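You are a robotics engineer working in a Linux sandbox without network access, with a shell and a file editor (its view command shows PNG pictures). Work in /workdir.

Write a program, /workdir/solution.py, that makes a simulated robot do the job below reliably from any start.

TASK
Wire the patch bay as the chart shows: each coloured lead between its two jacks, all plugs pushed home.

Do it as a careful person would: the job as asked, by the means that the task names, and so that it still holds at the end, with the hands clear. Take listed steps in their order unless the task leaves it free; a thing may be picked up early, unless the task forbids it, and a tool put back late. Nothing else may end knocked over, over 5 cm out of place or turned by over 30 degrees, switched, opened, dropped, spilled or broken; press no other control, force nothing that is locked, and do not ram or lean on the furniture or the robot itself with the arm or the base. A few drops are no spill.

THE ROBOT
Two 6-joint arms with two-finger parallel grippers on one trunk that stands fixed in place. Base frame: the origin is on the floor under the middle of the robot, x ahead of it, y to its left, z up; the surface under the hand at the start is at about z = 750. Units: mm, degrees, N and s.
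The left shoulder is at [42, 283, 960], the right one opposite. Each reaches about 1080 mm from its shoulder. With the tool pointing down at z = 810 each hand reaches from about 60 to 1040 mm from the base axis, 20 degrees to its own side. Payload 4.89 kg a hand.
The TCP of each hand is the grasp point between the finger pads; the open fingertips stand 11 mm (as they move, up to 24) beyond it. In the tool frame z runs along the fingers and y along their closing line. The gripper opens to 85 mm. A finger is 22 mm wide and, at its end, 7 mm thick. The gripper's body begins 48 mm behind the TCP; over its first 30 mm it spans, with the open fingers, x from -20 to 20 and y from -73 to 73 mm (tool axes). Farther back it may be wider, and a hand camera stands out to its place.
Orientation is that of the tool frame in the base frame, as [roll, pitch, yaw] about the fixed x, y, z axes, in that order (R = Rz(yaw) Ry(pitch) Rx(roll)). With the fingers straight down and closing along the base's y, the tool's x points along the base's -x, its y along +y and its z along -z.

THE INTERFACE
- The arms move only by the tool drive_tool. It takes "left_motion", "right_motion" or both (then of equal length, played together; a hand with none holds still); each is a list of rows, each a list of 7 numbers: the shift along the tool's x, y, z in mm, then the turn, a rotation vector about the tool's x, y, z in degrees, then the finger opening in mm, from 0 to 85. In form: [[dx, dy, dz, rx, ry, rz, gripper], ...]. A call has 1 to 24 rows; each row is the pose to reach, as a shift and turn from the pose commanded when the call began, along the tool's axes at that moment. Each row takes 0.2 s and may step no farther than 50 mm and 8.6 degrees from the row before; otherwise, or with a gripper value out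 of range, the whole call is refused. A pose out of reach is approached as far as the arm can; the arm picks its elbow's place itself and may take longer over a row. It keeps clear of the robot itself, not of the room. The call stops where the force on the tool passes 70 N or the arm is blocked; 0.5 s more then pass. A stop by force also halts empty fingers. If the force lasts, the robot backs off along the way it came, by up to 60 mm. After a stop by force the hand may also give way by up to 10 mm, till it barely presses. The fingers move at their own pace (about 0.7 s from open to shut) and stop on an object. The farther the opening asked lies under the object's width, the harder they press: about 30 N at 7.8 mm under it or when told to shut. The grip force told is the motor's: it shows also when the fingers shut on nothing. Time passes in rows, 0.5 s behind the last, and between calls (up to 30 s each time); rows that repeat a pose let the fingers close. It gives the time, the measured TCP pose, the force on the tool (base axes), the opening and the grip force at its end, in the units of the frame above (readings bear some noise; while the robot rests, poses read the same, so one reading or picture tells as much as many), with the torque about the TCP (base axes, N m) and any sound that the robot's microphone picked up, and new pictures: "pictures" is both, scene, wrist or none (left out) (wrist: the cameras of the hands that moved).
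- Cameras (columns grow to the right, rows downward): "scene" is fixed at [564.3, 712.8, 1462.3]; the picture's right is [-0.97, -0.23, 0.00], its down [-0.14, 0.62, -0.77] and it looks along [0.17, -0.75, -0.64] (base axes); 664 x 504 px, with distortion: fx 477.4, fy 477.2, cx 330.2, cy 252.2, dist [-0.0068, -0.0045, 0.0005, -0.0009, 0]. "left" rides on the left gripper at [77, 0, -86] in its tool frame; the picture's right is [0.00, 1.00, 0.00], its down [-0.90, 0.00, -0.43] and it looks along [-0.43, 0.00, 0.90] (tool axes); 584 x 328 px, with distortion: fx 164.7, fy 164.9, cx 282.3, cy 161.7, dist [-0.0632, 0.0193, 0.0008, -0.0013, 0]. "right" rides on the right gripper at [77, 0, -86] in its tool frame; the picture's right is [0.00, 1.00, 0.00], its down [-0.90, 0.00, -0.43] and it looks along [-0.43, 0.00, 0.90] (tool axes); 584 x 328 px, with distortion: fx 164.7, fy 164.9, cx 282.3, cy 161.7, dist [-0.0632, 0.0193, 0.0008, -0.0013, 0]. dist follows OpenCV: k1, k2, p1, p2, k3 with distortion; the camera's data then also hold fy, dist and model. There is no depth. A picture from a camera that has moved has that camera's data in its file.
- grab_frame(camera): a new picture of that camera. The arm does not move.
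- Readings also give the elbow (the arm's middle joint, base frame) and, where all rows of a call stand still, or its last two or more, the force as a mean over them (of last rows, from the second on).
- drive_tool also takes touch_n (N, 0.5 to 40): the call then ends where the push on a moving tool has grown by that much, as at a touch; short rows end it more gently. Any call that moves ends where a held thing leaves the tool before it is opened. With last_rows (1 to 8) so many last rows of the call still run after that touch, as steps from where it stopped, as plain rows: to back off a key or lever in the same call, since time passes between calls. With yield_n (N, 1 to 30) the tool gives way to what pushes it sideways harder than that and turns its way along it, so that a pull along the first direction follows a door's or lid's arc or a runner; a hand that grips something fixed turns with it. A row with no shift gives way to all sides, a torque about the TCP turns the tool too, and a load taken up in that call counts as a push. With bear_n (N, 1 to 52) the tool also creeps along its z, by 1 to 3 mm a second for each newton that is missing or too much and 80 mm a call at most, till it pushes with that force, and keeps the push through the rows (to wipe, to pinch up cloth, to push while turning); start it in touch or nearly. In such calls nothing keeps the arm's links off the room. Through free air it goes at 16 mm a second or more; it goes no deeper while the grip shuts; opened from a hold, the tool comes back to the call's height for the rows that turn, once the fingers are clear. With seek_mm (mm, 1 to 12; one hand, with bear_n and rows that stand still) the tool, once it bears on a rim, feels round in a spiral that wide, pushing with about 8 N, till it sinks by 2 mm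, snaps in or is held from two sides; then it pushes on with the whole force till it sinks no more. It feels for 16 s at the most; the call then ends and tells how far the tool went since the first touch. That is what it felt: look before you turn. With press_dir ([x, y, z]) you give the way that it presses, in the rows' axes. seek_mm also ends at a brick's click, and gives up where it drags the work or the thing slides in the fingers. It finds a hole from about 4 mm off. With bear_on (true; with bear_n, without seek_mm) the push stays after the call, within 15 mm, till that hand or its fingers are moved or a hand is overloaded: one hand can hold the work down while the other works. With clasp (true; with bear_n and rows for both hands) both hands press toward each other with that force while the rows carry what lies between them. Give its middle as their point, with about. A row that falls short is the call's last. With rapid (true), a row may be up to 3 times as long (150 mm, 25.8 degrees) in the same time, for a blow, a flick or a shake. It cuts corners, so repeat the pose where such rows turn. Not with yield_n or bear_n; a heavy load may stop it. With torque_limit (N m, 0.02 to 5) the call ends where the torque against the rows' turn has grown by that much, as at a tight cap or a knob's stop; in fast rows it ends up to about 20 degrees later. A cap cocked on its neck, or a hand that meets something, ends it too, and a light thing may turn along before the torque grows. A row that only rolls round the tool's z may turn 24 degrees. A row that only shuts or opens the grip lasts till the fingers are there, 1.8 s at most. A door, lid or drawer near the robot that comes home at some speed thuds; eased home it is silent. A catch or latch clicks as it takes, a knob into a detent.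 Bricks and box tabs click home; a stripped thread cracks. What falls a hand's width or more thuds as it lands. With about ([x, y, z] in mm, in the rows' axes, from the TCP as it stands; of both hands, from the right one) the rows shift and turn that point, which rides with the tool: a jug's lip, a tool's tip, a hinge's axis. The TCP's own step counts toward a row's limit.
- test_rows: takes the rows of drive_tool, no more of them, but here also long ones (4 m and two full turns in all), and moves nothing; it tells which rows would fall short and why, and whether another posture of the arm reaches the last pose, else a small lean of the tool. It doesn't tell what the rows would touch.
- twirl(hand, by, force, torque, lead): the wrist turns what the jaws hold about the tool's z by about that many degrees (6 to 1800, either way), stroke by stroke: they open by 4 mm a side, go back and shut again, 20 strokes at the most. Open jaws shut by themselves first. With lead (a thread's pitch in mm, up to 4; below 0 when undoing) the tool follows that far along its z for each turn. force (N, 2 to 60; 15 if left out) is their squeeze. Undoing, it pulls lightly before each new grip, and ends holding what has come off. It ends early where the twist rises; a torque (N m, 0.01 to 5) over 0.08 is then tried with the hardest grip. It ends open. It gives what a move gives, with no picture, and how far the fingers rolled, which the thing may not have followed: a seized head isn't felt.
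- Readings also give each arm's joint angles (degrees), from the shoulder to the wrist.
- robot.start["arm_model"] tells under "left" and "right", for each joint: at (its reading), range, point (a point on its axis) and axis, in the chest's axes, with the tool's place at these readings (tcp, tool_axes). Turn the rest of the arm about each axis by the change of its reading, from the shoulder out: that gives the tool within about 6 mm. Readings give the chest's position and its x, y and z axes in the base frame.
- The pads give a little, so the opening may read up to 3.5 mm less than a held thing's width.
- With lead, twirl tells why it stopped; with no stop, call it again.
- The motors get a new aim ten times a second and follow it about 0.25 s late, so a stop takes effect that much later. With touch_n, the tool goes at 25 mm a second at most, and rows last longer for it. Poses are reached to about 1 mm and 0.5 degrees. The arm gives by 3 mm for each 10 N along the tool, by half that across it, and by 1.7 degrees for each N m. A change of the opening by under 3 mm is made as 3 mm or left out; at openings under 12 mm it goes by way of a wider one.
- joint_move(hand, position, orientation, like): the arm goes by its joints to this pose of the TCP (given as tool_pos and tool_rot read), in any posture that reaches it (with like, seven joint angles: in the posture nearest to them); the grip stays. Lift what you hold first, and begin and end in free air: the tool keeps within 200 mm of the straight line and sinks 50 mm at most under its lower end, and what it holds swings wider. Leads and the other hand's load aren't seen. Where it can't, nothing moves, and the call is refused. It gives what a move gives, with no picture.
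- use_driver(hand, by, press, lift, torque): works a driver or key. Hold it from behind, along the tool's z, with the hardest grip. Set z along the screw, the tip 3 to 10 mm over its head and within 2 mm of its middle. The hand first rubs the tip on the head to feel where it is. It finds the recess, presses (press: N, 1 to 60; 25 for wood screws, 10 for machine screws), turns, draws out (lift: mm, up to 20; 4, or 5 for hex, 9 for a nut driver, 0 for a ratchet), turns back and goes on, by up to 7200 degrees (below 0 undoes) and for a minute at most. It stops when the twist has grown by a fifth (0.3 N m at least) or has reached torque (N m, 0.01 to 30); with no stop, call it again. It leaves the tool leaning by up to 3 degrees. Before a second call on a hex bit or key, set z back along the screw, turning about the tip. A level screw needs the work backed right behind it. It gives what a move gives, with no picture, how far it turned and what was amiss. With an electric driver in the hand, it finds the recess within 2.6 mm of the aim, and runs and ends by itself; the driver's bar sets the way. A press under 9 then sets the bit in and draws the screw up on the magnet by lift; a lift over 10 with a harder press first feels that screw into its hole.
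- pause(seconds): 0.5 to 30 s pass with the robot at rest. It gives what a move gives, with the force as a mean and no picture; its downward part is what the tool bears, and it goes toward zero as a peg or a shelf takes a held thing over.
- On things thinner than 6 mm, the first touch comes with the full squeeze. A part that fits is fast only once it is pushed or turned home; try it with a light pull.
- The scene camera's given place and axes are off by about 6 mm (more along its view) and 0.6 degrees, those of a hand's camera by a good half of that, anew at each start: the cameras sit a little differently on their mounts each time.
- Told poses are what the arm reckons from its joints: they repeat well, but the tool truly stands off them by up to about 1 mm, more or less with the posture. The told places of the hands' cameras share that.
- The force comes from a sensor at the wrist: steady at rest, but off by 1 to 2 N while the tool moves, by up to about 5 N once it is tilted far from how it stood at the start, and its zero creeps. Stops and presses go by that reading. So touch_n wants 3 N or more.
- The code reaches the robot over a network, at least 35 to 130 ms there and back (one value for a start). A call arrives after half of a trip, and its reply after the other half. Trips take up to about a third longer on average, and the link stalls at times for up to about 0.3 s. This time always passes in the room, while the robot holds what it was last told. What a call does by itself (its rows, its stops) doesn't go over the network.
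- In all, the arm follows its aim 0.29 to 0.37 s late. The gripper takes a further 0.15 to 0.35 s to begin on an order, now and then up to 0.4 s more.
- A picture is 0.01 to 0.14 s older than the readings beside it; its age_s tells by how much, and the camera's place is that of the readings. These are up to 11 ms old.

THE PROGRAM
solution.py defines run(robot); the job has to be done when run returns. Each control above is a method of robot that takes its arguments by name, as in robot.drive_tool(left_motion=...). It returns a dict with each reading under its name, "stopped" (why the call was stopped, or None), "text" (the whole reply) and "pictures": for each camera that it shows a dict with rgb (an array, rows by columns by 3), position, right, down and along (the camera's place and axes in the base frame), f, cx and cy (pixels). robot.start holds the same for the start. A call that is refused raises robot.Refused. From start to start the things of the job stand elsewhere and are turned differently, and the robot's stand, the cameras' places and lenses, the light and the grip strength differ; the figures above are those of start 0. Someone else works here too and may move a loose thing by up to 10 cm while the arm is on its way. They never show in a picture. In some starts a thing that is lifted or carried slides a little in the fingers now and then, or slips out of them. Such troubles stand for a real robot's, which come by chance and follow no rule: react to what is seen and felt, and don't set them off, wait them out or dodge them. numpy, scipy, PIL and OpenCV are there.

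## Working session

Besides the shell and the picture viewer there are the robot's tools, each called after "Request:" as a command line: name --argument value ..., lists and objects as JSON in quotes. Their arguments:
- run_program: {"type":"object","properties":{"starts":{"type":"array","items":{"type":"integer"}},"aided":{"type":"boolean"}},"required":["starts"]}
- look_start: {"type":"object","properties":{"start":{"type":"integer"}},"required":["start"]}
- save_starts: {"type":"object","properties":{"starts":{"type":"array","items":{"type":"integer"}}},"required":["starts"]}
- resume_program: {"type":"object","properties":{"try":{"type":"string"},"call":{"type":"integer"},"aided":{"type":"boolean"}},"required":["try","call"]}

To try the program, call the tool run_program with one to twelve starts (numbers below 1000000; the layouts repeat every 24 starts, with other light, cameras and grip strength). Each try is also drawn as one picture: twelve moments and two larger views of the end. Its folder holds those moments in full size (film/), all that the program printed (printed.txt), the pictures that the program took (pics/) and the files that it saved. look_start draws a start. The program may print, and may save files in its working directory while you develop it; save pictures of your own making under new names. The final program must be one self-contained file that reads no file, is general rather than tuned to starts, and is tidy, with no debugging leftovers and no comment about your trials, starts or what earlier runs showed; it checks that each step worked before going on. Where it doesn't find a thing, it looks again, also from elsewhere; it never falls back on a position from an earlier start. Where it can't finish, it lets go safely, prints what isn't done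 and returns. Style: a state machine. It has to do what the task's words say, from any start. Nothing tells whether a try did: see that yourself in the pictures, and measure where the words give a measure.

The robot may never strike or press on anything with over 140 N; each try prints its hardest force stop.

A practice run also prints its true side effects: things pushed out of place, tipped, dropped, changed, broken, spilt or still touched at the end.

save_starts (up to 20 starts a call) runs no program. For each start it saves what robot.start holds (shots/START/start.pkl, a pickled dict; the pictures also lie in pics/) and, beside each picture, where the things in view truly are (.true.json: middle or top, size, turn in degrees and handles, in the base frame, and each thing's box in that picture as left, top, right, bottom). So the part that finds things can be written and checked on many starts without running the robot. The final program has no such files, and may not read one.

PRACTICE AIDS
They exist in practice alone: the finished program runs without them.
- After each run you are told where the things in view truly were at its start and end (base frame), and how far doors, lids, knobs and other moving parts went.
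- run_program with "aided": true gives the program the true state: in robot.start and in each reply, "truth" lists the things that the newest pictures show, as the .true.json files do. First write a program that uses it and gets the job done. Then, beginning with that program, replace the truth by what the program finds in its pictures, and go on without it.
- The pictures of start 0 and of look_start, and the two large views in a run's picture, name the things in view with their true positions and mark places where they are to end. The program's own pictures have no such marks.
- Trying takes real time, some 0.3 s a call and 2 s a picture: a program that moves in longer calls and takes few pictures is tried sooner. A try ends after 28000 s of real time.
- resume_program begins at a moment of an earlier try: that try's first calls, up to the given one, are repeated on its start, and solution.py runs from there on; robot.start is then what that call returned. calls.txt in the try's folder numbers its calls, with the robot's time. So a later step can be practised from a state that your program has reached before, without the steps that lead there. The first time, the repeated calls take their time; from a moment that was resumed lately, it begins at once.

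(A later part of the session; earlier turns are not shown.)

```bash
cd /workdir && cat parts/e_leads.py
```

```text
# ------------------------------------------------------------ plugs and leads

LYING_Z = TABLE_Z + BARREL_R
HANG_GAP, HANG_DROP = 45.0, 56.0
ALONG_CORD = np.linspace(0, np.pi, 27)


def beads(points, radii):
    """Balls that stand for a thin thing: rows of x, y, z and radius."""
    points = np.reshape(points, (-1, 3))
    return np.c_[points, np.broadcast_to(radii, len(points))]


NO_BEADS = beads(np.zeros((0, 3)), 0.0)


class Plug:
    """The middle of a plug's barrel and the direction of its tip."""

    def __init__(self, centre, axis, score=1.0):
        self.centre, self.axis, self.score = np.array(centre, float), unit(axis), float(score)

    def at(self, along):
        return self.centre + np.multiply.outer(along, self.axis)

    def beads(self):
        return beads(self.at([-25, -19, -11, -4, 4, 11, 22, 32, 42]), [4.5, 5, 7, 7, 7, 7, 3.2, 3.2, 3.2])

    def distance(self, points):
        return segment_distance(points, self.at(-BARREL_HALF - CONE), self.at(TIP))


def seated_plug(bay, jack):
    return Plug(bay.jack(jack) + UP * BARREL_HALF, -UP)


def resting_plug(bay, jack):
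    """A plug that only stands in a jack's mouth."""
    return Plug(bay.jack(jack) + UP * (TIP - MOUTH), -UP)


def arch(first, second):
    """Evenly spaced points where the cord between two standing plugs should run."""
    t = np.linspace(0, 1, len(ALONG_CORD))[:, None]
    a, b = first.at(-BARREL_HALF - CONE), second.at(-BARREL_HALF - CONE)
    curves = [(1 - t) ** 3 * a + 3 * t * (1 - t) ** 2 * (a - k * first.axis) + 3 * t * t * (1 - t) * (b - k * second.axis)
              + t ** 3 * b for k in range(40, 200, 8)]
    curve = min(curves, key=lambda c: abs(np.linalg.norm(np.diff(c, axis=0), axis=1).sum() - CORD_LENGTH))
    run = np.r_[0.0, np.cumsum(np.linalg.norm(np.diff(curve, axis=0), axis=1))]
    return np.stack([np.interp(t[:, 0] * run[-1], run, curve[:, k]) for k in range(3)], -1)


class Sag:
    """How a standing cord departs from its arch, and the doubt that is left about it."""
    MODES = np.stack([np.sin(ALONG_CORD) * np.sin(k * ALONG_CORD) / k for k in (1, 2, 3)], -1)

    def __init__(self, bends=np.zeros((3, 3)), doubt=10.0):
        self.bends, self.doubt = bends, doubt

    def beads(self, curve):
        return beads(curve + self.MODES @ self.bends, CORD_R + self.doubt * np.sin(ALONG_CORD) ** 2)

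    def refit(self, views, colour, curve):
        """The sag that the views show, or this one if they show too little of the cord."""
        layers, chance, bends = [], np.random.default_rng(0), self.bends
        for view in views:
            own, known = np.moveaxis(view.layer(colour), -1, 0)
            own = own * (known if colour == "white" else view.clear)
            pixels = cv2.distanceTransform((own < 0.35).astype(np.uint8), cv2.DIST_L2, 3)
            scale = np.linalg.norm(curve.mean(0) - view.pose()[0]) / view.focal[0]
            layers.append(np.dstack([np.minimum(pixels * scale, 25.0), np.maximum(known, own)]).astype(np.float32))

        def misfit(points):
            gap, known = np.moveaxis([view.sample(points, layer) for view, layer in zip(views, layers)], -1, 0)
            return (gap * known + 4.0 * (1 - known)).mean((0, -1)), known.sum(0)

        for size in np.geomspace(25.0, 1.5, 12):
            tries = bends + chance.normal(size=(200, 3, 3)) * size
            curves = curve + self.MODES @ tries
            stretch = np.linalg.norm(np.diff(curves, axis=1), axis=2).sum(1) - CORD_LENGTH
            cost = misfit(curves)[0] + (stretch / 25.0) ** 2 + ((tries - self.bends) ** 2).sum((1, 2)) / 70.0 ** 2
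            bends = tries[np.argsort(cost)[:16]].mean(0)
        gap, known = misfit(curve + self.MODES @ bends)
        return Sag(bends, 3.0 + 7.0 * ramp(gap, 2.0, 5.0)) if np.mean(known > 1.5) > 0.7 and gap < 6.0 else self


# A plug's outline: along its axis, across it, which end face bulges there, the outward normal, and a weight.
OUTLINE = np.array([(along, side * BARREL_R, 0, 0, side, 1.0) for along in (-13, -6.5, 0, 6.5, 13) for side in (-1, 1)]
                   + [(along, side * 4.5, 0, 0, side, 0.8) for along in (-21, -27) for side in (-1, 1)]
                   + [(BARREL_HALF, side * across, 1, 1, 0, 1.0) for across in (4.2, 5.2) for side in (-1, 1)]
                   + [(-BARREL_HALF, side * 6.3, -1, -1, 0, 0.5) for side in (-1, 1)])


def contrast_fit(view, edge, step, body):
    """The fit of a white plug before things that may be white too: it must be even along its barrel and change at its outline."""
    count, weight = len(OUTLINE), OUTLINE[:, -1] / OUTLINE[:, -1].sum()
    inside, outside, body = np.split(view.sample(np.concatenate([edge - step, edge + step, body], 1), view.shades), [count, 2 * count], axis=1)
    seen = view.sample(edge, view.clear) * weight
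    change = (inside - outside)[..., :3]
    change = np.linalg.norm(change, axis=-1) * np.where(change[..., 0] > 0, 1.0, 0.6)
    lines = np.stack([inside[:, 0:10:2, 0], inside[:, 1:10:2, 0]], 1)
    uneven = np.minimum(np.abs(np.diff(lines, axis=-1)).mean((1, 2)) + np.abs(np.diff(body[..., 0], axis=-1)).mean(1), 1.0)
    fit = dot(seen, (0.3 + 0.7 * inside[..., 3]) * np.tanh(1.4 * change))
    return fit - seen.sum(1) * (0.06 + 0.4 * uneven + 0.4 * (1 - body[..., 3]).mean(1)), seen.sum(1)


def outline_fit(view, colour, centres, axes, reach, low):
    """How well plugs at these poses explain one view (0 to 1), and how much of their outline it shows."""
    eye = view.pose()[0]
    ray = unit(centres - eye)
    across = unit(np.cross(axes, ray))
    onward = np.cross(ray, across)
    along, side, face, normal_onward, normal_across, weight = OUTLINE.T
    bulge = np.abs(dot(axes, ray))[:, None] * face * np.sqrt(BARREL_R ** 2 - side ** 2)
    edge = (centres[:, None] + axes[:, None] * along[:, None] + across[:, None] * side[:, None]
            + onward[:, None] * bulge[..., None])
    pixel = np.linalg.norm(centres - eye, axis=1) / view.focal[0]
    step = ((onward[:, None] * normal_onward[:, None] + across[:, None] * normal_across[:, None])
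            * np.maximum(reach, 1.7 * pixel)[:, None, None])
    ends = centres[:, None] + axes[:, None] * np.array([[-33.0], [-10.0], [0.0], [10.0], [36.0], [54.0]])
    if colour == "white" and not low:
        return contrast_fit(view, edge, step, ends[:, 1:4])
    values = view.sample(np.concatenate([edge - step, edge + step, ends], 1), view.layer(colour, low))
    (inside, outside, ends), n = np.split(values, [len(side), 2 * len(side)], axis=1), weight.sum()
    seen = inside[..., 1] * (0.4 + 0.6 * outside[..., 1]) * weight
    cord, body, past = ends[:, 0, 0] * ends[:, 0, 1], ends[:, 1:4], ends[:, 4:, 0] * ends[:, 4:, 1]
    hollow = ((1 - body[..., 0]) * body[..., 1]).mean(1)
    fit = (dot(seen, inside[..., 0] - outside.prod(-1)) / n + 0.08 * cord - 0.3 * hollow
           - 0.08 * past @ ([0.0, 2.0] if colour == "white" else [1.0, 1.0]))
    return fit, seen.sum(1) / n


def plug_scores(views, colour, centres, axes, reach=0.0, low=False):
    fits, seen = np.mean([outline_fit(view, colour, centres, axes, reach, low) for view in views], axis=0)
    return fits / (0.4 + 0.6 * seen)


def refine_plug(views, colour, plug, lying=False, spread=3.0, rounds=11, bay=None):
    """Moves the plug to where it fits the views best; a lying plug stays flat on the table, and no tip sinks into a given bay."""
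    chance = np.random.default_rng(0)
    free = np.array([1.0, 1.0, 0.0 if lying else 1.0])
    centre, axis = plug.centre, unit(plug.axis * free)
    if lying:
        centre = flat(centre) + UP * LYING_Z
    for k in range(rounds):
        size = spread * (0.12 / spread) ** (k / (rounds - 1))
        centres = centre + chance.normal(size=(120, 3)) * size * free
        axes = unit(axis + chance.normal(size=(120, 3)) * size / 14 * free)
        sunk = bay.sunk(centres + TIP * axes) if bay else 0.0
        best = np.argsort(plug_scores(views, colour, centres, axes, size, lying) - 0.03 * sunk)[-12:]
        centre, axis = centres[best].mean(0), unit(axes[best].mean(0))
    return Plug(centre, axis, plug_scores(views, colour, centre[None], axis[None], low=lying)[0])


def stoutness(view, colour, spots, low):
    """How far the colour round each spot is as thick as a barrel, and whether the view shows the spot."""
    layer = view.layer(colour, low)
    inner = cv2.distanceTransform((layer[..., 0] > 0.4).astype(np.uint8), cv2.DIST_L2, 3)
    depth, known = np.moveaxis(view.sample(spots, np.dstack([inner, layer[..., 1]])), -1, 0)
    radius = depth * np.linalg.norm(spots - view.pose()[0], axis=-1) / view.focal[0]
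    return ramp(radius, 1.5, 7.0) * known, known


def spread_out(points, merit, spacing, count):
    """Indices of the best points that keep their spacing from one another."""
    left, chosen = np.argsort(-merit), []
    spacing = np.broadcast_to(spacing, len(points))
    while len(left) and len(chosen) < count:
        chosen.append(left[0])
        left = left[np.linalg.norm(points[left] - points[left[0]], axis=1) > spacing[left[0]]]
    return np.array(chosen, int)


def sphere(count):
    height = np.linspace(-1, 1, count)
    return heading(np.arange(count) * 137.508) * np.sqrt(1 - height ** 2)[:, None] + UP * height[:, None]


def find_plugs(views, colour, spots, lying):
    """The plugs of a colour whose barrels lie near some of the spots, the clearest first."""
    stout, known = np.sum([stoutness(view, colour, spots, lying) for view in views], axis=0)
    merit = stout / (0.7 * known + 0.3 * len(views))
    spots, merit = spots[merit > 0.3], merit[merit > 0.3]
    ways = heading(np.arange(0.0, 360.0, 8.0)) if lying else sphere(260)
    axes, shifts = np.repeat(ways, 3, axis=0), np.tile([-7.0, 0.0, 7.0], len(ways))[:, None]
    guesses = []
    for spot in spots[spread_out(spots, merit, 7.0, 14)]:
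        scores = plug_scores(views, colour, spot + axes * shifts, axes, 3.5, lying)
        best = np.argmax(scores)
        guesses.append(Plug(spot + axes[best] * shifts[best], axes[best], scores[best]))
    plugs = []
    for guess in sorted(guesses, key=lambda g: -g.score)[:7]:
        if guess.score > 0.2 and all(np.linalg.norm(guess.centre - plug.centre) > 8 or dot(guess.axis, plug.axis) < 0.8
                                     for plug in plugs):
            plugs.append(refine_plug(views, colour, guess, lying))
    found = []
    for plug in sorted(plugs, key=lambda p: -p.score):
        if plug.score > 0.35 and all(other.distance(plug.centre) > 10 for other in found):
            found.append(plug)
    return found


def settle_plug(views, colour, plug, spread=2.0):
    """Refines a plug on the table, which lies flat unless the views clearly show it raised."""
    lying = refine_plug(views, colour, plug, True, spread)
    if len(views) < 2:
        return lying
    raised = refine_plug(views, colour, plug, False, spread)
    flat_score = plug_scores(views, colour, lying.centre[None], lying.axis[None])[0]
    lifted = raised.centre[2] > LYING_Z + 3.0 and raised.score > flat_score + 0.05
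    return raised if lifted else lying


def hanging_poses(held, lean, side, slack, sag):
    """Centres and axes of a plug that hangs from an upright one, `side` degrees round from the hand, and so much farther out and down.

    The bent cord tilts its tip inward and a little to one side."""
    gap = HANG_GAP + 0.35 * np.clip(sag, -15.0, 45.0) + slack
    centres = held.centre + heading(lean + side) * gap[:, None] - UP * (HANG_DROP + sag)[:, None]
    return centres, unit(0.19 * heading(lean + side + 154.0 - 0.6 * np.maximum(sag - 19.0, 0.0)) - UP)


def soft_best(merits, values):
    """The mean of the values that come close to the best merit."""
    weights = np.exp((merits - merits.max()) / 0.02)
    return weights @ values / weights.sum()


def hanging_plug(close, wide, colour, held):
    """The second plug of a lead that hangs from an upright one, or None. The wide view tells how far off the close one shows it."""
    lean, best, score = bearing(close.pose()[0] - held.centre), np.zeros((3, 1)), 0.0
    for reach, steps in ((3.0, np.mgrid[-180:180:3.0, -15:16:2.5, -18:100:4.0]), (1.0, np.mgrid[-9:10:1.0, -5:6:1.0, -9:10:1.5])):
        tries = best + steps.reshape(3, -1)
        tries = tries[:, close.sample(hanging_poses(held, lean, *tries)[0], close.layer(colour)).prod(-1) > 0.2]
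        if tries.size == 0:
            return None
        (side, slack, sag), (centres, axes) = tries, hanging_poses(held, lean, *tries)
        near, far = plug_scores([close], colour, centres, axes, reach), plug_scores([wide], colour, centres, axes, 3.0)
        odd = np.log1p(np.square([slack / 3.0, sag / 6.0, (np.abs(side) - 81.0 - 0.7 * np.maximum(sag, 0.0)) / 10.0]))
        merit = near + 0.45 * far - [0.08, 0.04, 0.03] @ odd
        best, score = tries[:, np.argmax(merit), None], max(score, near[np.argmax(merit)])
    plug = Plug(soft_best(merit, centres), unit(soft_best(merit, axes)), score)
    note("   hanging", (plug.centre - held.centre).round(), best.ravel(), round(score, 2), round(far[np.argmax(merit)], 2), against(plug, close, colour))  #D
    return plug if score > 0.4 else None


def stands(plug, bay):
    """Whether a plug stands on its tip on the panel, or in a jack's mouth."""
    return angle_between(plug.axis, -UP) < 50.0 and bay.box().distance(plug.at(TIP)) < 10.0


def rests_in(plug, bay, jack):
    """Whether a plug has sunk into a jack's mouth."""
    offset = plug.at(TIP) - bay.jack(jack)
    return np.linalg.norm(flat(offset)) < 4.0 and offset[2] < -0.5 * MOUTH and angle_between(plug.axis, -UP) < 12.0


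def absence(views, colour, plug, slack):
    """How clearly the views show that a plug is not within the slack of its place, from 0 to 1."""
    shifts = slack * np.mgrid[-1:1.1:0.25, -1:1.1:0.25, -0.5:0.6:0.5].reshape(3, -1).T
    barrels = plug.at(np.array([-12.0, -4.0, 4.0, 12.0])) + shifts[:, None]
    own, known = np.moveaxis([view.sample(barrels, view.layer(colour)) for view in views], -1, 0)
    return ((1 - own) * known).mean((0, 2)).min()


def standing_plugs(views, colour, bay, anchor):
    """Plugs that stand on their tips on the panel near a seated one, and lean more or less toward it."""
    ways = sphere(300)[240:]
    spots = plane_grid(flat(anchor.centre), bay.axes, (100.0, 100.0), 4.0).reshape(-1, 3)
    spots = spots[np.linalg.norm(flat(spots - anchor.centre), axis=1) > 16.0]
    spots, axes = np.repeat(spots, len(ways), axis=0), np.tile(-ways, (len(spots), 1))
    centres = spots + UP * (PANEL_Z - 1.0 - TIP * axes[:, 2:])
    likely = (bay.box().distance(centres + TIP * axes) < 2.0) & (dot(flat(axes), unit(flat(spots - anchor.centre))) > -0.15)
    mouths = [resting_plug(bay, jack).centre for jack in JACKS if 16.0 < np.linalg.norm(flat(bay.jack(jack) - anchor.centre)) < 110.0]
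    centres, axes = np.r_[centres[likely], mouths], np.r_[axes[likely], np.tile(-UP, (len(mouths), 1))]
    likely = np.mean([view.sample(centres, view.layer(colour)) @ [1.0, -1.0] for view in views], axis=0) > -0.45
    centres, axes = centres[likely], axes[likely]
    if len(centres) == 0:
        return []
    scores = plug_scores(views, colour, centres, axes, 3.0)
    guesses = spread_out(np.c_[centres, 25.0 * axes], scores, 9.0, 5)
    plugs = [refine_plug(views, colour, Plug(centres[k], axes[k]), bay=bay) for k in guesses if scores[k] > 0.15]
    return [plug for plug in plugs if stands(plug, bay) and plug.score > 0.35]


def loose_plugs(views, colour, bay, anchor):
    """Plugs near a seated one, those that stand on the panel first; others count only if they show very clearly."""
    plugs = standing_plugs(views, colour, bay, anchor)
    if max((plug.score for plug in plugs), default=0.0) < 0.65:
        spots = anchor.centre + np.mgrid[-150:151:4.5, -150:151:4.5, -62:60:4.5].reshape(3, -1).T
        spots = spots[(anchor.distance(spots) > 12.0) & (bay.box().distance(spots) > 4.0)]
        plugs += [plug for plug in find_plugs(views, colour, spots, False) if plug.score > 0.55 and bay.sunk(plug.at(TIP)) < 6.0]
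    plugs = sorted((plug for plug in plugs if anchor.distance(plug.centre) > 11.0), key=lambda plug: -plug.score - 0.08 * stands(plug, bay))
    note("   second", [((p.centre - anchor.centre) @ bay.axes).round().tolist() + [round(p.score, 2), (p.axis @ bay.axes)[:2].round(2).tolist()] for p in plugs[:3]])  #D
    return plugs


def trace_lead(views, colour, table, floor, step):
    """Beads along the lead that shows over a grid just above the table (NaN where none can lie)."""
    heights, usable = np.arange(TABLE_Z + CORD_R, TABLE_Z + 42.0, 1.5), np.isfinite(floor[..., 0])
    middle, found = floor[usable].mean(0), NO_BEADS
    for view in sorted(views, key=lambda v: angle_between(v.pose()[0] - middle, UP)):
        eye, fit = view.pose()[0], np.zeros(usable.shape)
        fit[usable] = view.sample(floor[usable], view.layer(colour, True)).prod(-1)
        filled = ndimage.binary_opening(fit > 0.3, np.ones((2, 2))) if step < 3 else fit > 0.3
        radius = (ndimage.distance_transform_edt(filled) - 0.5) * step
        if radius.max() > 24.0:
            filled &= ndimage.distance_transform_edt(radius <= 24.0) * step > 45.0
        merit = radius + 6.0 * ndimage.gaussian_filter(fit, 2.5 / step)
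        ridge = filled & (merit > ndimage.maximum_filter(merit, 3) - 1.2)
        if not ridge.any():
            continue
        chosen = spread_out(floor[ridge], merit[ridge], np.maximum(radius[ridge] + 1.5, 6.5), 200)
        spots, radii = floor[ridge][chosen], np.clip(radius[ridge][chosen] - 1.0, CORD_R, BARREL_R)
        rays = eye + (spots - eye)[:, None] * ((heights - eye[2]) / (middle[2] - eye[2]))[:, None]
        agreement, known = np.zeros((2,) + rays.shape[:2])
        for other in views:
            if other is not view:
                layer = other.layer(colour, True)
                own, shown = np.moveaxis(other.sample(rays, cv2.GaussianBlur(layer, (0, 0), 0.8)), -1, 0)
                agreement, known = agreement + own * shown, known + shown
        agreement = (agreement + 0.25 * 0.3) / (known + 0.25)
        neighbours = np.exp(-0.5 * (np.linalg.norm(spots[:, None] - spots, axis=-1) / 9.0) ** 2)
        smooth = neighbours @ agreement / neighbours.sum(1, keepdims=True) - 0.003 * np.abs(heights - LYING_Z)
        best = np.arange(len(spots)), np.argmax(smooth, axis=1)
        new = beads(rays[best], radii)
        explained = segment_distance(found[:, None, :3], rays[:, 0], rays[:, -1]) < found[:, 3:] + 4.0
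        found = np.concatenate([found, new[(agreement[best] > 0.2) & ~explained.any(0)]])
    inner = table.margin(found[:, :3]) > 14.0
    if not inner.any():
        return NO_BEADS
    found = found[cKDTree(found[inner, :3]).query(found[:, :3])[0] < 25.0]
    gaps = np.linalg.norm(found[:, None, :3] - found[:, :3], axis=-1)
    labels = csgraph.connected_components(gaps < 20.0)[1]
    sizes = np.bincount(labels, found[:, 3] / CORD_R * (table.margin(found[:, :3]) > 14.0))
    near = gaps[labels == np.argmax(sizes)].min(0) < 55.0
    return found[np.isin(labels, labels[near]) & (sizes[labels] > 6.5)]


def lying_plugs(views, colour, trace):
    """The plugs of a traced lead, as far as they can be made out."""
    stout = flat(trace[trace[:, 3] > 3.5, :3]) + UP * LYING_Z
    if len(stout) == 0:
        return []
    spots = (stout[:, None] + plane_grid(np.zeros(3), np.eye(3), (3, 3), 3.0).reshape(-1, 3)).reshape(-1, 3)
    plugs = [settle_plug(views, colour, plug) for plug in find_plugs(views, colour, spots, True)[:2]]
    return [plug for plug in plugs if plug.score > 0.5]


class Lead:
    """A lead on the table: beads along its cord, and its plugs as far as they were made out."""

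    def __init__(self, cord, plugs=()):
        self.plugs = list(plugs)
        for plug in self.plugs:
            cord = cord[plug.distance(cord[:, :3]) > BARREL_R + 4]
        self.cord = cord
        self.beads = np.concatenate([cord] + [plug.beads() for plug in self.plugs])
        self.middle = self.beads[:, :3].mean(0)

    def rest(self, plug):
        """The way from one plug to the rest of the lead."""
        others = [other.centre for other in self.plugs if other is not plug]
        return (others[0] if others else self.middle) - plug.centre
```

```bash
cd /workdir && cat parts/h_plan.py
```

```text
# --------------------------------------------------------------------- grasps

PAD_CORNER = np.array([-11.0, 0.0, 23.7])
SLANTS = {35.0: 0.0, 45.0: 1.0, 28.0: 1.0}
CARRYING_SLANTS = ((32, False), (42, False), (55, False), (70, False), (90, False), (58, True), (72, True))
LEANS = np.arange(0.0, 360.0, 15.0)
FULL_DEPTH = 12.0
BY_NECK = 28.5
SKIM = 8.0
HEADROOM = 34.0
SWERVE = -10.0
HOVER = HANG_DROP + HEADROOM


def grasp_pose(centre, axis, inward, slant, depth):
    """The pose that pinches a rod with the tool's z at `slant` to it and a pad's corner `depth` past its axis."""
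    s = np.radians(slant)
    R = frame(axis * np.cos(s) + inward * np.sin(s), axis)
    return centre + inward * depth + axis * (11.0 - 22.0 * np.sin(s)) - R @ PAD_CORNER, R


def backed_off(p, R, share=1.0):
    """Where the hand stands before it goes in for a grasp, and after it has let go."""
    return p + share * (20.0 * UP - 45.0 * R[..., 2])


def approach_cost(space, arm, p, R, opening, clutter, berth=6.0):
    return np.max([space.cost(arm, backed_off(p, R, share), R, opening, clutter, berth) for share in (0.0, 0.3, 0.65, 1.0)], axis=0)


class Hold:
    """How a plug sits in the hand, which pinches it so far behind the barrel's middle."""

    def __init__(self, slant, depth, behind=0.0):
        p, R = grasp_pose(behind * UP, -UP, heading(0.0), slant, depth)
        self.centre, self.axis = -R.T @ p, -R.T @ UP

    @property
    def tip(self):
        return self.centre + TIP * self.axis

    def plug(self, arm):
        return Plug(arm.p + arm.R @ self.centre, arm.R @ self.axis)

    def upright(self, tips, leans):
        """Poses that hold the plug upright with its tip at the given places, the hand leaning the given ways."""
        R = frame(-UP, heading(leans)) @ frame(self.axis, [1.0, 0.0, 0.0]).T
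        return tips - R @ self.tip, R

    def hang(self, side, drop):
        """How the lead's other plug should hang, in the tool frame, while this one is upright."""
        R = self.upright(np.zeros(3), 0.0)[1]
        (centre,), (axis,) = hanging_poses(Plug(R @ self.centre, -UP), 0.0, *np.c_[[side, 0.0, drop - HANG_DROP]])
        return Plug(centre @ R, axis @ R, 0.0)


@dataclasses.dataclass
class Grasp:
    """One way to pinch a plug or, where there is no plug, a cord.

    `rest` points to the rest of the lead; `drop` tells how far the other plug hangs below this one when it is upright."""
    arm: Arm
    plug: Plug
    centre: np.ndarray
    axis: np.ndarray
    inward: np.ndarray
    rest: np.ndarray
    slant: float
    depth: float
    opening: float = OPEN
    mirrored: bool = False
    length: float = LEG + TIP + 15.0
    cost: float = 0.0
    behind: float = 0.0
    drop: float = HANG_DROP

    @property
    def lift(self):
        """The shift that takes a loose plug off the panel, or out of a jack, so that it can be turned upright."""
        way = -self.plug.axis if self.plug.axis[2] < (-0.55 if self.behind else -0.8) else UP
        return way * max(PANEL_Z + SKIM + TIP + self.behind - self.centre[2], 4.0) / way[2]

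    @property
    def side(self):
        """Where the rest of the lead lies, in degrees round the pinched part from the side that the hand is on."""
        return np.degrees(np.arctan2(self.rest @ np.cross(self.axis, self.inward), -self.rest @ self.inward))

    def pose(self, centre=None, axis=None):
        """The hand's pose; with a centre and an axis given, for the same grasp on a part that lies there."""
        where = (self.centre, self.axis, self.inward) if centre is None else (centre, axis, -UP)
        p, R = grasp_pose(*where, self.slant, self.depth)
        return p, R * [-1.0, -1.0, 1.0] if self.mirrored else R

    def onto(self, plug):
        """The same grasp on the plug as it was seen anew."""
        axis = plug.axis * np.sign(self.axis @ self.plug.axis)
        depth = min(self.depth, plug.centre[2] - TABLE_Z - 1.0) if self.inward[2] < -0.9 else self.depth
        return dataclasses.replace(self, plug=plug, centre=plug.at(-self.behind), axis=axis, inward=frame(axis, self.inward)[:, 0], depth=depth)

    def load(self, p, R):
        """Balls that cover the lead when it hangs from the hand at these poses."""
        place, axes = self.pose()
        held = p + R @ axes.T @ (self.centre - place)
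        if self.plug is None:
            return held[:, None] - UP * np.linspace(40.0, self.length - 20.0, 6)[:, None], np.full(6, 30.0)
        axis, aside = R @ axes.T @ self.plug.axis, R @ axes.T @ frame(self.axis, self.rest)[:, 0]
        way = unit(0.45 * aside - axis)
        loose, bend = held + 95.0 * flat(way) + UP * (160.0 * way[:, 2:] - 144.0 - self.drop), held - 80.0 * axis
        balls = [held + 36.0 * axis, bend, (bend + loose) / 2 + 30.0 * UP, loose + 50.0 * UP, loose + 10.0 * UP, loose - 28.0 * UP]
        return np.stack(balls, 1), np.array([8.0, 12.0, 20.0, 20.0, 20.0, 20.0])

    def laying(self, bends, ways, steps):
        """Poses that lay the hanging lead out with its bend at the given places and its tips pointing the given ways.

        The tips touch first, then the hand sinks away from them and keeps the cord drawn."""
        left, side = np.cross(UP, ways), np.copysign(1.0, self.side)
        if self.plug is None:
            centres, axes, run, rise, power = bends, -side * left, 1.3 * self.length, 0.92 * self.length, 1.2
        else:
            sense = np.sign(self.axis @ self.plug.axis)
            centres, axes = bends + LEG * ways - sense * side * LEG_GAP / 2 * left, sense * ways
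            run, rise, power = 185.0, 248.0, 2.6
        p, R = self.pose(flat(centres) + UP * (TABLE_Z + self.depth + 2.5), axes)
        share = np.linspace(1.0, 0.0, steps)[:, None]
        places = p[..., None, :] + ways[..., None, :] * run * share ** power + UP * rise * share
        return places, np.repeat(R[..., None, :, :], steps, axis=-3)


def feasible(space, grasps, clutter):
    """Those of one arm's grasps that can be reached, with their costs; the fingers open less where room is short."""
    p, R = map(np.array, zip(*(grasp.pose() for grasp in grasps)))
    wide, narrow = (approach_cost(space, grasps[0].arm, p, R, opening, clutter) for opening in (OPEN, NARROW))
    return [dataclasses.replace(grasp, opening=OPEN if a <= b else NARROW, cost=grasp.cost + min(a, b))
            for grasp, a, b in zip(grasps, wide, narrow + 2.0) if min(a, b) < BLOCKED]


def beside(own, centre, axis, ahead, behind):
    """A lead's beads without those that belong between the fingers."""
    return own[segment_distance(own[:, :3], centre + ahead * axis, centre - behind * axis) > 9.0]


def wiring_grasps(space, arm, plug, rest, clutter, behind=0.0):
    """Grasps from which the plug can be stood upright on the bay."""
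    down = frame(plug.axis, [1e-3, 0.0, -1.0])[:, 0]
    ways = [(down, 6.0, 0.5)] + [(spin(plug.axis * roll) @ down, FULL_DEPTH, 0.0) for roll in LEANS]
    return feasible(space, [Grasp(arm, plug, plug.at(-behind), plug.axis, inward, rest, slant, depth, cost=extra + SLANTS[slant], behind=behind)
                            for slant in SLANTS for inward, depth, extra in ways], clutter)


def cord_holds(lead):
    """Places where a lying cord runs clearly: (point, direction, way to the rest, distance from the bend, curvature)."""
    cord = lead.cord[lead.cord[:, 3] < 4.5, :3]
    if len(cord) == 0:
        return
    stout = np.average(lead.beads[:, :3], axis=0, weights=np.maximum(lead.beads[:, 3] - CORD_R, 0.01) ** 3)
    out = np.linalg.norm(cord - stout, axis=1)
    bend = cord[out > out.max() - 4.0].mean(0)
    for k, point in enumerate(cord):
        near, off = flat(cord[np.linalg.norm(cord - point, axis=1) < 17.0] - point), np.linalg.norm(point - bend)
        _, spread, axes = np.linalg.svd(near - near.mean(0))
        if (off < 45.0 or k % 2) and len(near) > 2 and spread[1] < 0.4 * spread[0] and np.linalg.norm(near.mean(0)) < 6.0:
            yield point, axes[0], cord.mean(0) - point, 1.15 * off, spread[1] / spread[0]


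def carrying_grasps(space, arm, lead, others):
    """Grasps by which a lead on the table can be laid somewhere else. A cord that is pinched at its bend keeps a kink."""
    rods = [Grasp(arm, plug, plug.centre, plug.axis, -UP, lead.rest(plug), 0.0, 9.0) for plug in lead.plugs]
    rods += [Grasp(arm, None, point, axis, -UP, rest, 0.0, 13.0, length=Grasp.length + off,
                   cost=3.0 + 7.0 * ramp(off, 36.0, 20.0) + max(off - 40.0, 0.0) / 12 + 6.0 * curvature)
             for point, axis, rest, off, curvature in cord_holds(lead)]
    found = []
    for rod in rods:
        depth = min(rod.centre[2] - TABLE_Z - 1.0, rod.depth)
        cost = rod.cost + (0.0 if rod.plug else 1.5 * ramp(depth, 6.0, 2.0))
        grasps = [dataclasses.replace(rod, axis=sign * rod.axis, inward=frame(rod.axis, -UP)[:, 0], slant=slant, depth=depth,
                                      mirrored=mirrored, cost=cost + abs(slant - 65.0) / 40)
                  for sign in (1, -1) for slant, mirrored in CARRYING_SLANTS]
        own = beside(lead.beads, rod.centre, rod.axis, *((TIP, 60.0) if rod.plug else (28.0, 28.0)))
        stiff = (own[:, 3] > 3.0) | (rod.plug is not None)
        found += feasible(space, grasps, others.plus([own[stiff]], [own[~stiff]]))
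    return sorted(found, key=lambda grasp: grasp.cost)


# ------------------------------------------------------- plans at the patch bay

def seating_cost(space, arm, hold, goal, clutter, heights):
    """For each lean, the cost of bringing the plug down till its tip is at the goal, and letting go."""
    p, R = hold.upright(goal, LEANS)
    coming = [space.cost(arm, p + UP * height, R, 14.0, clutter) for height in heights]
    return approach_cost(space, arm, p, R, NARROW, clutter) + 0.5 * np.max(coming, axis=0)


class Transfer:
    """The cheapest ways to skim a lead's second plug to a goal, round the leads that already stand."""

    def __init__(self, space, arm, hold, anchor, goal, clutter):
        self.space, self.arm, self.hold, bay = space, arm, hold, space.bay
        cells = bay.jack(anchor) + np.array([bay.axes @ [PITCH / 2 * i, ROW_GAP / 4 * j, 0.0]
                                             for i in range(-15, 16) for j in range(-9, 10)])
        reach = max(115.0, np.linalg.norm(flat(goal - bay.jack(anchor))) + 25.0)
        self.cells = cells = cells[np.linalg.norm(cells - bay.jack(anchor), axis=1) < reach]
        first = seated_plug(bay, anchor)
        self.clutter = clutter = clutter.plus([first.beads()[:6]], [beads(first.at(-np.arange(35.0, 100.0, 10.0)), 4.0)])
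        crowded = ramp(clutter.distance(cells[:, None] + UP * np.arange(0.0, 40.0, 12.0)[:, None], 20.0).min(1), 13.0, 7.0)
        last = self.cell(goal)
        final = seating_cost(space, arm, hold, goal, clutter, [SHAFT]) + 20.0 * crowded[last]
        self.to_go = np.full((len(cells), len(LEANS)), np.inf)
        if final.min() >= BLOCKED:
            return
        toward = angle_between(heading(LEANS), (bay.jack(anchor) - cells)[:, None] + 1e-6 * UP)
        cost = space.cost(arm, *hold.upright(cells[:, None] + UP * SKIM, LEANS), 14.0, clutter) + 5.0 * ramp(toward, 90.0, 20.0)
        cost += (25.0 * ramp(np.linalg.norm(cells - bay.jack(anchor), axis=1), 32.0, 16.0) + 10.0 * crowded)[:, None]
        index = np.arange(cost.size).reshape(cost.shape)
        a, b = np.array(sorted(cKDTree(cells).query_pairs(27.0))).T
        for one, other in space.spans():
            cost += 8.0 * ramp(segment_distance(cells, one, other), 24.0, 10.0)[:, None]
            across = (cells - one) @ np.cross(UP, other - one)
            under = (across[a] * across[b] <= 0) & (segment_distance((cells[a] + cells[b]) / 2, one, other) < 14.0)
            a, b = a[~under], b[~under]
        steps = np.linalg.norm(cells[a] - cells[b], axis=1)[:, None] / 20.0 * np.ones(len(LEANS))
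        starts = np.r_[index[a].ravel(), index.ravel()]
        ends = np.r_[index[b].ravel(), np.roll(index, 1, axis=1).ravel()]
        weights = np.r_[steps.ravel(), np.full(cost.size, 0.8)] * (0.2 + 0.15 * (cost.ravel()[starts] + cost.ravel()[ends]))
        free = np.maximum(cost.ravel()[starts], cost.ravel()[ends]) < BLOCKED
        landing = final < BLOCKED
        graph = sparse.coo_matrix((np.r_[weights[free], 0.01 + (final + 0.5 * cost[last])[landing]],
                                   (np.r_[starts[free], index[last, landing]], np.r_[ends[free], [cost.size] * landing.sum()])),
                                  shape=(cost.size + 1,) * 2)
        to_go, self.onward = csgraph.dijkstra(graph.tocsr(), False, cost.size, return_predecessors=True)
        self.to_go = to_go[:-1].reshape(cost.shape) + 0.5 * cost

    def cell(self, points):
        return np.argmin(np.linalg.norm(flat(self.cells - points[..., None, :]), axis=-1), axis=-1)

    def entries(self, grasp):
        """The cells and leans near a grasp, with what it costs to go on from each."""
        gaps = np.linalg.norm(flat(self.cells - grasp.centre - grasp.lift), axis=1)
        turns = np.abs(wrap(LEANS - lean_of(grasp.pose()[1], grasp.plug.axis)))
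        cells, leans = np.nonzero((gaps < gaps.min() + 20.0)[:, None] & (turns < 38.0))
        return cells, leans, self.to_go[cells, leans] + gaps[cells] / 60.0 + turns[leans] / 60.0

    def best(self, grasp):
        """The cheapest way from a grasp, on which the plug is first turned upright: (cost, tip's places, leans)."""
        (p, R), (cells, leans, cost) = grasp.pose(), self.entries(grasp)
        for k, pose in enumerate(zip(*self.hold.upright(self.cells[cells] + UP * SKIM, LEANS[leans]))):
            if cost[k] < BLOCKED:
                cost[k] += 0.2 * self.space.cost(self.arm, *straight(p + grasp.lift, R, *pose, 9.0, 5.0), 14.0, self.clutter).clip(max=25.0).sum()
        best = np.argmin(cost)
        return (cost[best], *self.path(cells[best], leans[best])) if cost[best] < BLOCKED else (BLOCKED, None, None)

    def path(self, cell, lean):
        states = [cell * len(LEANS) + lean]
        while self.onward[states[-1]] != self.to_go.size:
            states.append(self.onward[states[-1]])
        cells, leans = np.divmod(states, len(LEANS))
        return self.cells[cells] + UP * SKIM, LEANS[leans]


def lean_of(R, axis):
    """The way the hand leans once the plug it holds has been turned upright."""
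    return bearing(swing(axis, -UP) @ -R[:, 2])


def plan_second(space, colour, goal, holds=(0.0,)):
    """The best way to take a lead's loose plug, by one of the holds, and skim it to a goal: (cost, grasp, tip's places, leans)."""
    (first, plug), anchor, others = space.ends(colour), space.jacks_of(colour)[0], space.clutter(colour)
    transfers = functools.cache(lambda arm, slant, behind: Transfer(space, arm, Hold(slant, FULL_DEPTH, behind), anchor, goal, others))
    grasps, best = [], (BLOCKED, None, None, None)
    for arm, behind in itertools.product(space.arms, holds):
        clutter = others.plus([first.beads()[:6]], [beside(space.cord(colour), plug.centre, plug.axis, TIP, 50.0 + behind)])
        grasps += wiring_grasps(space, arm, plug, first.centre - plug.centre, clutter, behind)
    taking = [grasp.cost + 2.0 * grasp.arm.parked + grasp.behind / 7 for grasp in grasps]
    bounds = [cost + transfers(grasp.arm, grasp.slant, grasp.behind).entries(grasp)[2].min() for cost, grasp in zip(taking, grasps)]
    for k in np.argsort(bounds)[:16]:
        if bounds[k] < best[0]:
            grasp = grasps[k]
            cost, *path = transfers(grasp.arm, grasp.slant, grasp.behind).best(grasp)
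            best = min(best, (cost + taking[k], grasp, *path), key=lambda plan: plan[0])
    return best


def wiring_cost(space, colour, jack):
    """What it costs to bring a lead's loose plug home; more if it is in the way of another lead or of the back row."""
    anchor, plug = space.ends(colour)
    ahead = (plug.at(np.array([-BARREL_HALF, TIP])) - anchor.centre) @ space.bay.axes[:, 1]
    in_the_way = not stands(plug, space.bay) and ahead.max() > -20.0 or space.clutter(colour).distance(plug.beads()[:, :3], 20.0).min() < 9.0
    return plan_second(space, colour, space.bay.bottom(jack))[0] + 25.0 * in_the_way


class Options:
    """What it costs to seat a lead's first plug, by arm, slant, the hand's lean and where the second plug comes to stand.

    The hand leans to the right, over the empty part of the bay, and the second plug stands in front, if possible toward `landing`."""

    def __init__(self, space, colour, jack, landing, tried):
        bay, clutter = space.bay, space.clutter(colour)
        again = sum(1.5 * ramp(np.abs(wrap(LEANS - lean)), 15.0, 0.0) for lean in tried)
        self.seating = {(arm, slant): again + seating_cost(space, arm, Hold(slant, 6.0), bay.bottom(jack), clutter, [SHAFT, 75.0, SHAFT + HOVER])
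                        for arm in space.arms for slant in SLANTS}
        spots = bay.jack(jack) + HANG_GAP * heading(LEANS)
        column = spots[:, None] + UP * np.arange(20.0, 150.0, 15.0)[:, None]
        crowded = 10.0 * ramp(clutter.distance(column, 40.0).min(1), 28.0, 8.0)
        off_panel = 12.0 * ramp(bay.box().distance(spots - UP * BAY_HEIGHT / 2), -15.0, 0.0)
        astray = wrap(LEANS - bay.yaw - landing)
        self.landing = crowded + off_panel + (astray / 19.0) ** 2 + 5.0 * ramp(astray, -8.0, -28.0)

    def best(self, arm, slant, side):
        """(cost, lean) with the second plug standing `side` degrees round from the way the hand leans."""
        leans = np.arange(0.0, 360.0, 5.0)
        costs = (np.interp(leans, LEANS, self.seating[arm, slant], period=360.0)
                 + np.interp(leans + side, LEANS, self.landing, period=360.0))
        return costs.min(), leans[np.argmin(costs)]

    def least(self):
        return min(self.best(arm, slant, -90.0)[0] + SLANTS[slant] for arm, slant in self.seating)


# ------------------------------------------------------------ laying a lead down

def laid_out(bends, ways):
    """Points along leads at rest, with their bends at the given places and their tips pointing the given ways."""
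    along = np.r_[0.0, np.repeat(np.linspace(20.0, LEG + TIP, 8), 2)][:, None]
    across = np.r_[0.0, np.tile([-LEG_GAP / 2, LEG_GAP / 2], 8)][:, None]
    return bends[..., None, :] + along * ways[..., None, :] + across * np.cross(UP, ways)[..., None, :]


class Places:
    """Where a lead can be laid in the clear, the best place first; with options, so that it is easy to wire from there."""

    def __init__(self, space, colour, options=None):
        self.space, self.clutter, table = space, space.clutter(colour), space.table
        spots = np.array([table.point(depth, side, BARREL_R) for depth in np.arange(table.front + 45, table.front + 480, 25.0)
                          for side in np.arange(table.right + 150, table.left - 60, 40.0)])
        middles, ways = np.repeat(spots, len(LEANS), axis=0), np.tile(heading(LEANS), (len(spots), 1))
        bends = middles - ways * (LEG + TIP) / 2
        points = laid_out(bends, ways)
        gap = np.min([box.distance(points) for box in space.fixtures()] + [table.margin(points) - 20.0], axis=(0, 2))
        gap[gap > 14.0] = np.minimum(gap[gap > 14.0], self.clutter.distance(points[gap > 14.0], 90.0).min(1) - 15.0)
        bends, ways, middles, cost = (values[gap > 14.0] for values in (bends, ways, middles, penalty(gap, 40.0, 14.0)))
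        if options is None:
            along, across, _ = ((middles - space.bay.centre) @ space.bay.axes).T
            cost += 6.0 * ramp(np.abs(along), 330.0, 230.0) * (across < 0)
        else:
            cost += self._wiring_cost(options, bends, ways)
        order = np.argsort(cost)[:400]
        self.bends, self.ways, self.costs = bends[order], ways[order], cost[order]

    def _wiring_cost(self, options, bends, ways):
        centres = bends + LEG * ways + LEG_GAP / 2 * np.cross(UP, ways) + 10.0 * UP
        cost = np.full(len(bends), BLOCKED)
        for arm in self.space.arms:
            wiring = options.best(arm, 35.0, -90.0)[0]
            open_to = np.flatnonzero(cost > wiring)
            poses = {skew: grasp_pose(centres[open_to], ways[open_to] @ spin(UP * skew), -UP, 35.0, 6.0) for skew in (-20.0, 0.0, 20.0)}
            taking = [np.minimum(self.space.cost(arm, *pose, OPEN, self.clutter, 12.0), 12.0 if skew else BLOCKED) for skew, pose in poses.items()]
            cost[open_to] = np.minimum(cost[open_to], wiring + np.mean(taking, axis=0))
        return cost

    def choose(self, grasp):
        """The best place for a lead that is held so: (cost, bend, way of its tips)."""
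        if len(self.costs) == 0:
            return np.inf, None, None
        places, axes = grasp.laying(self.bends, self.ways, 4)
        laying = self.space.cost(grasp.arm, places, axes, OPEN, self.clutter).max(1)
        arriving = self.space.cost(grasp.arm, places[:, 0], axes[:, 0], OPEN, self.space.clutter(strict=True), 16.0)
        turning = np.abs(grasp.arm.kinematics.solve(places[:, 0], axes[:, 0])[0] - grasp.arm.kinematics.solve(*grasp.pose())[0]).max(1)
        costs = self.costs + np.maximum(laying, arriving) + turning / 150 + np.linalg.norm(self.bends - grasp.centre, axis=1) / 400
        best = np.argmin(costs)
        return costs[best], self.bends[best], self.ways[best]


def plan_move(space, colour, options=None):
    """The best way to lay a lead somewhere else: (cost, grasp, bend, way of its tips)."""
    places, best = Places(space, colour, options), (np.inf, None, None, None)
    for arm in space.arms:
        for grasp in carrying_grasps(space, arm, space.lying[colour], places.clutter)[:14]:
            if grasp.cost + places.costs.min(initial=np.inf) >= best[0]:
                break
            cost, bend, way = places.choose(grasp)
            if grasp.cost + cost < best[0]:
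                best = (grasp.cost + cost, grasp, bend, way)
    return best
```

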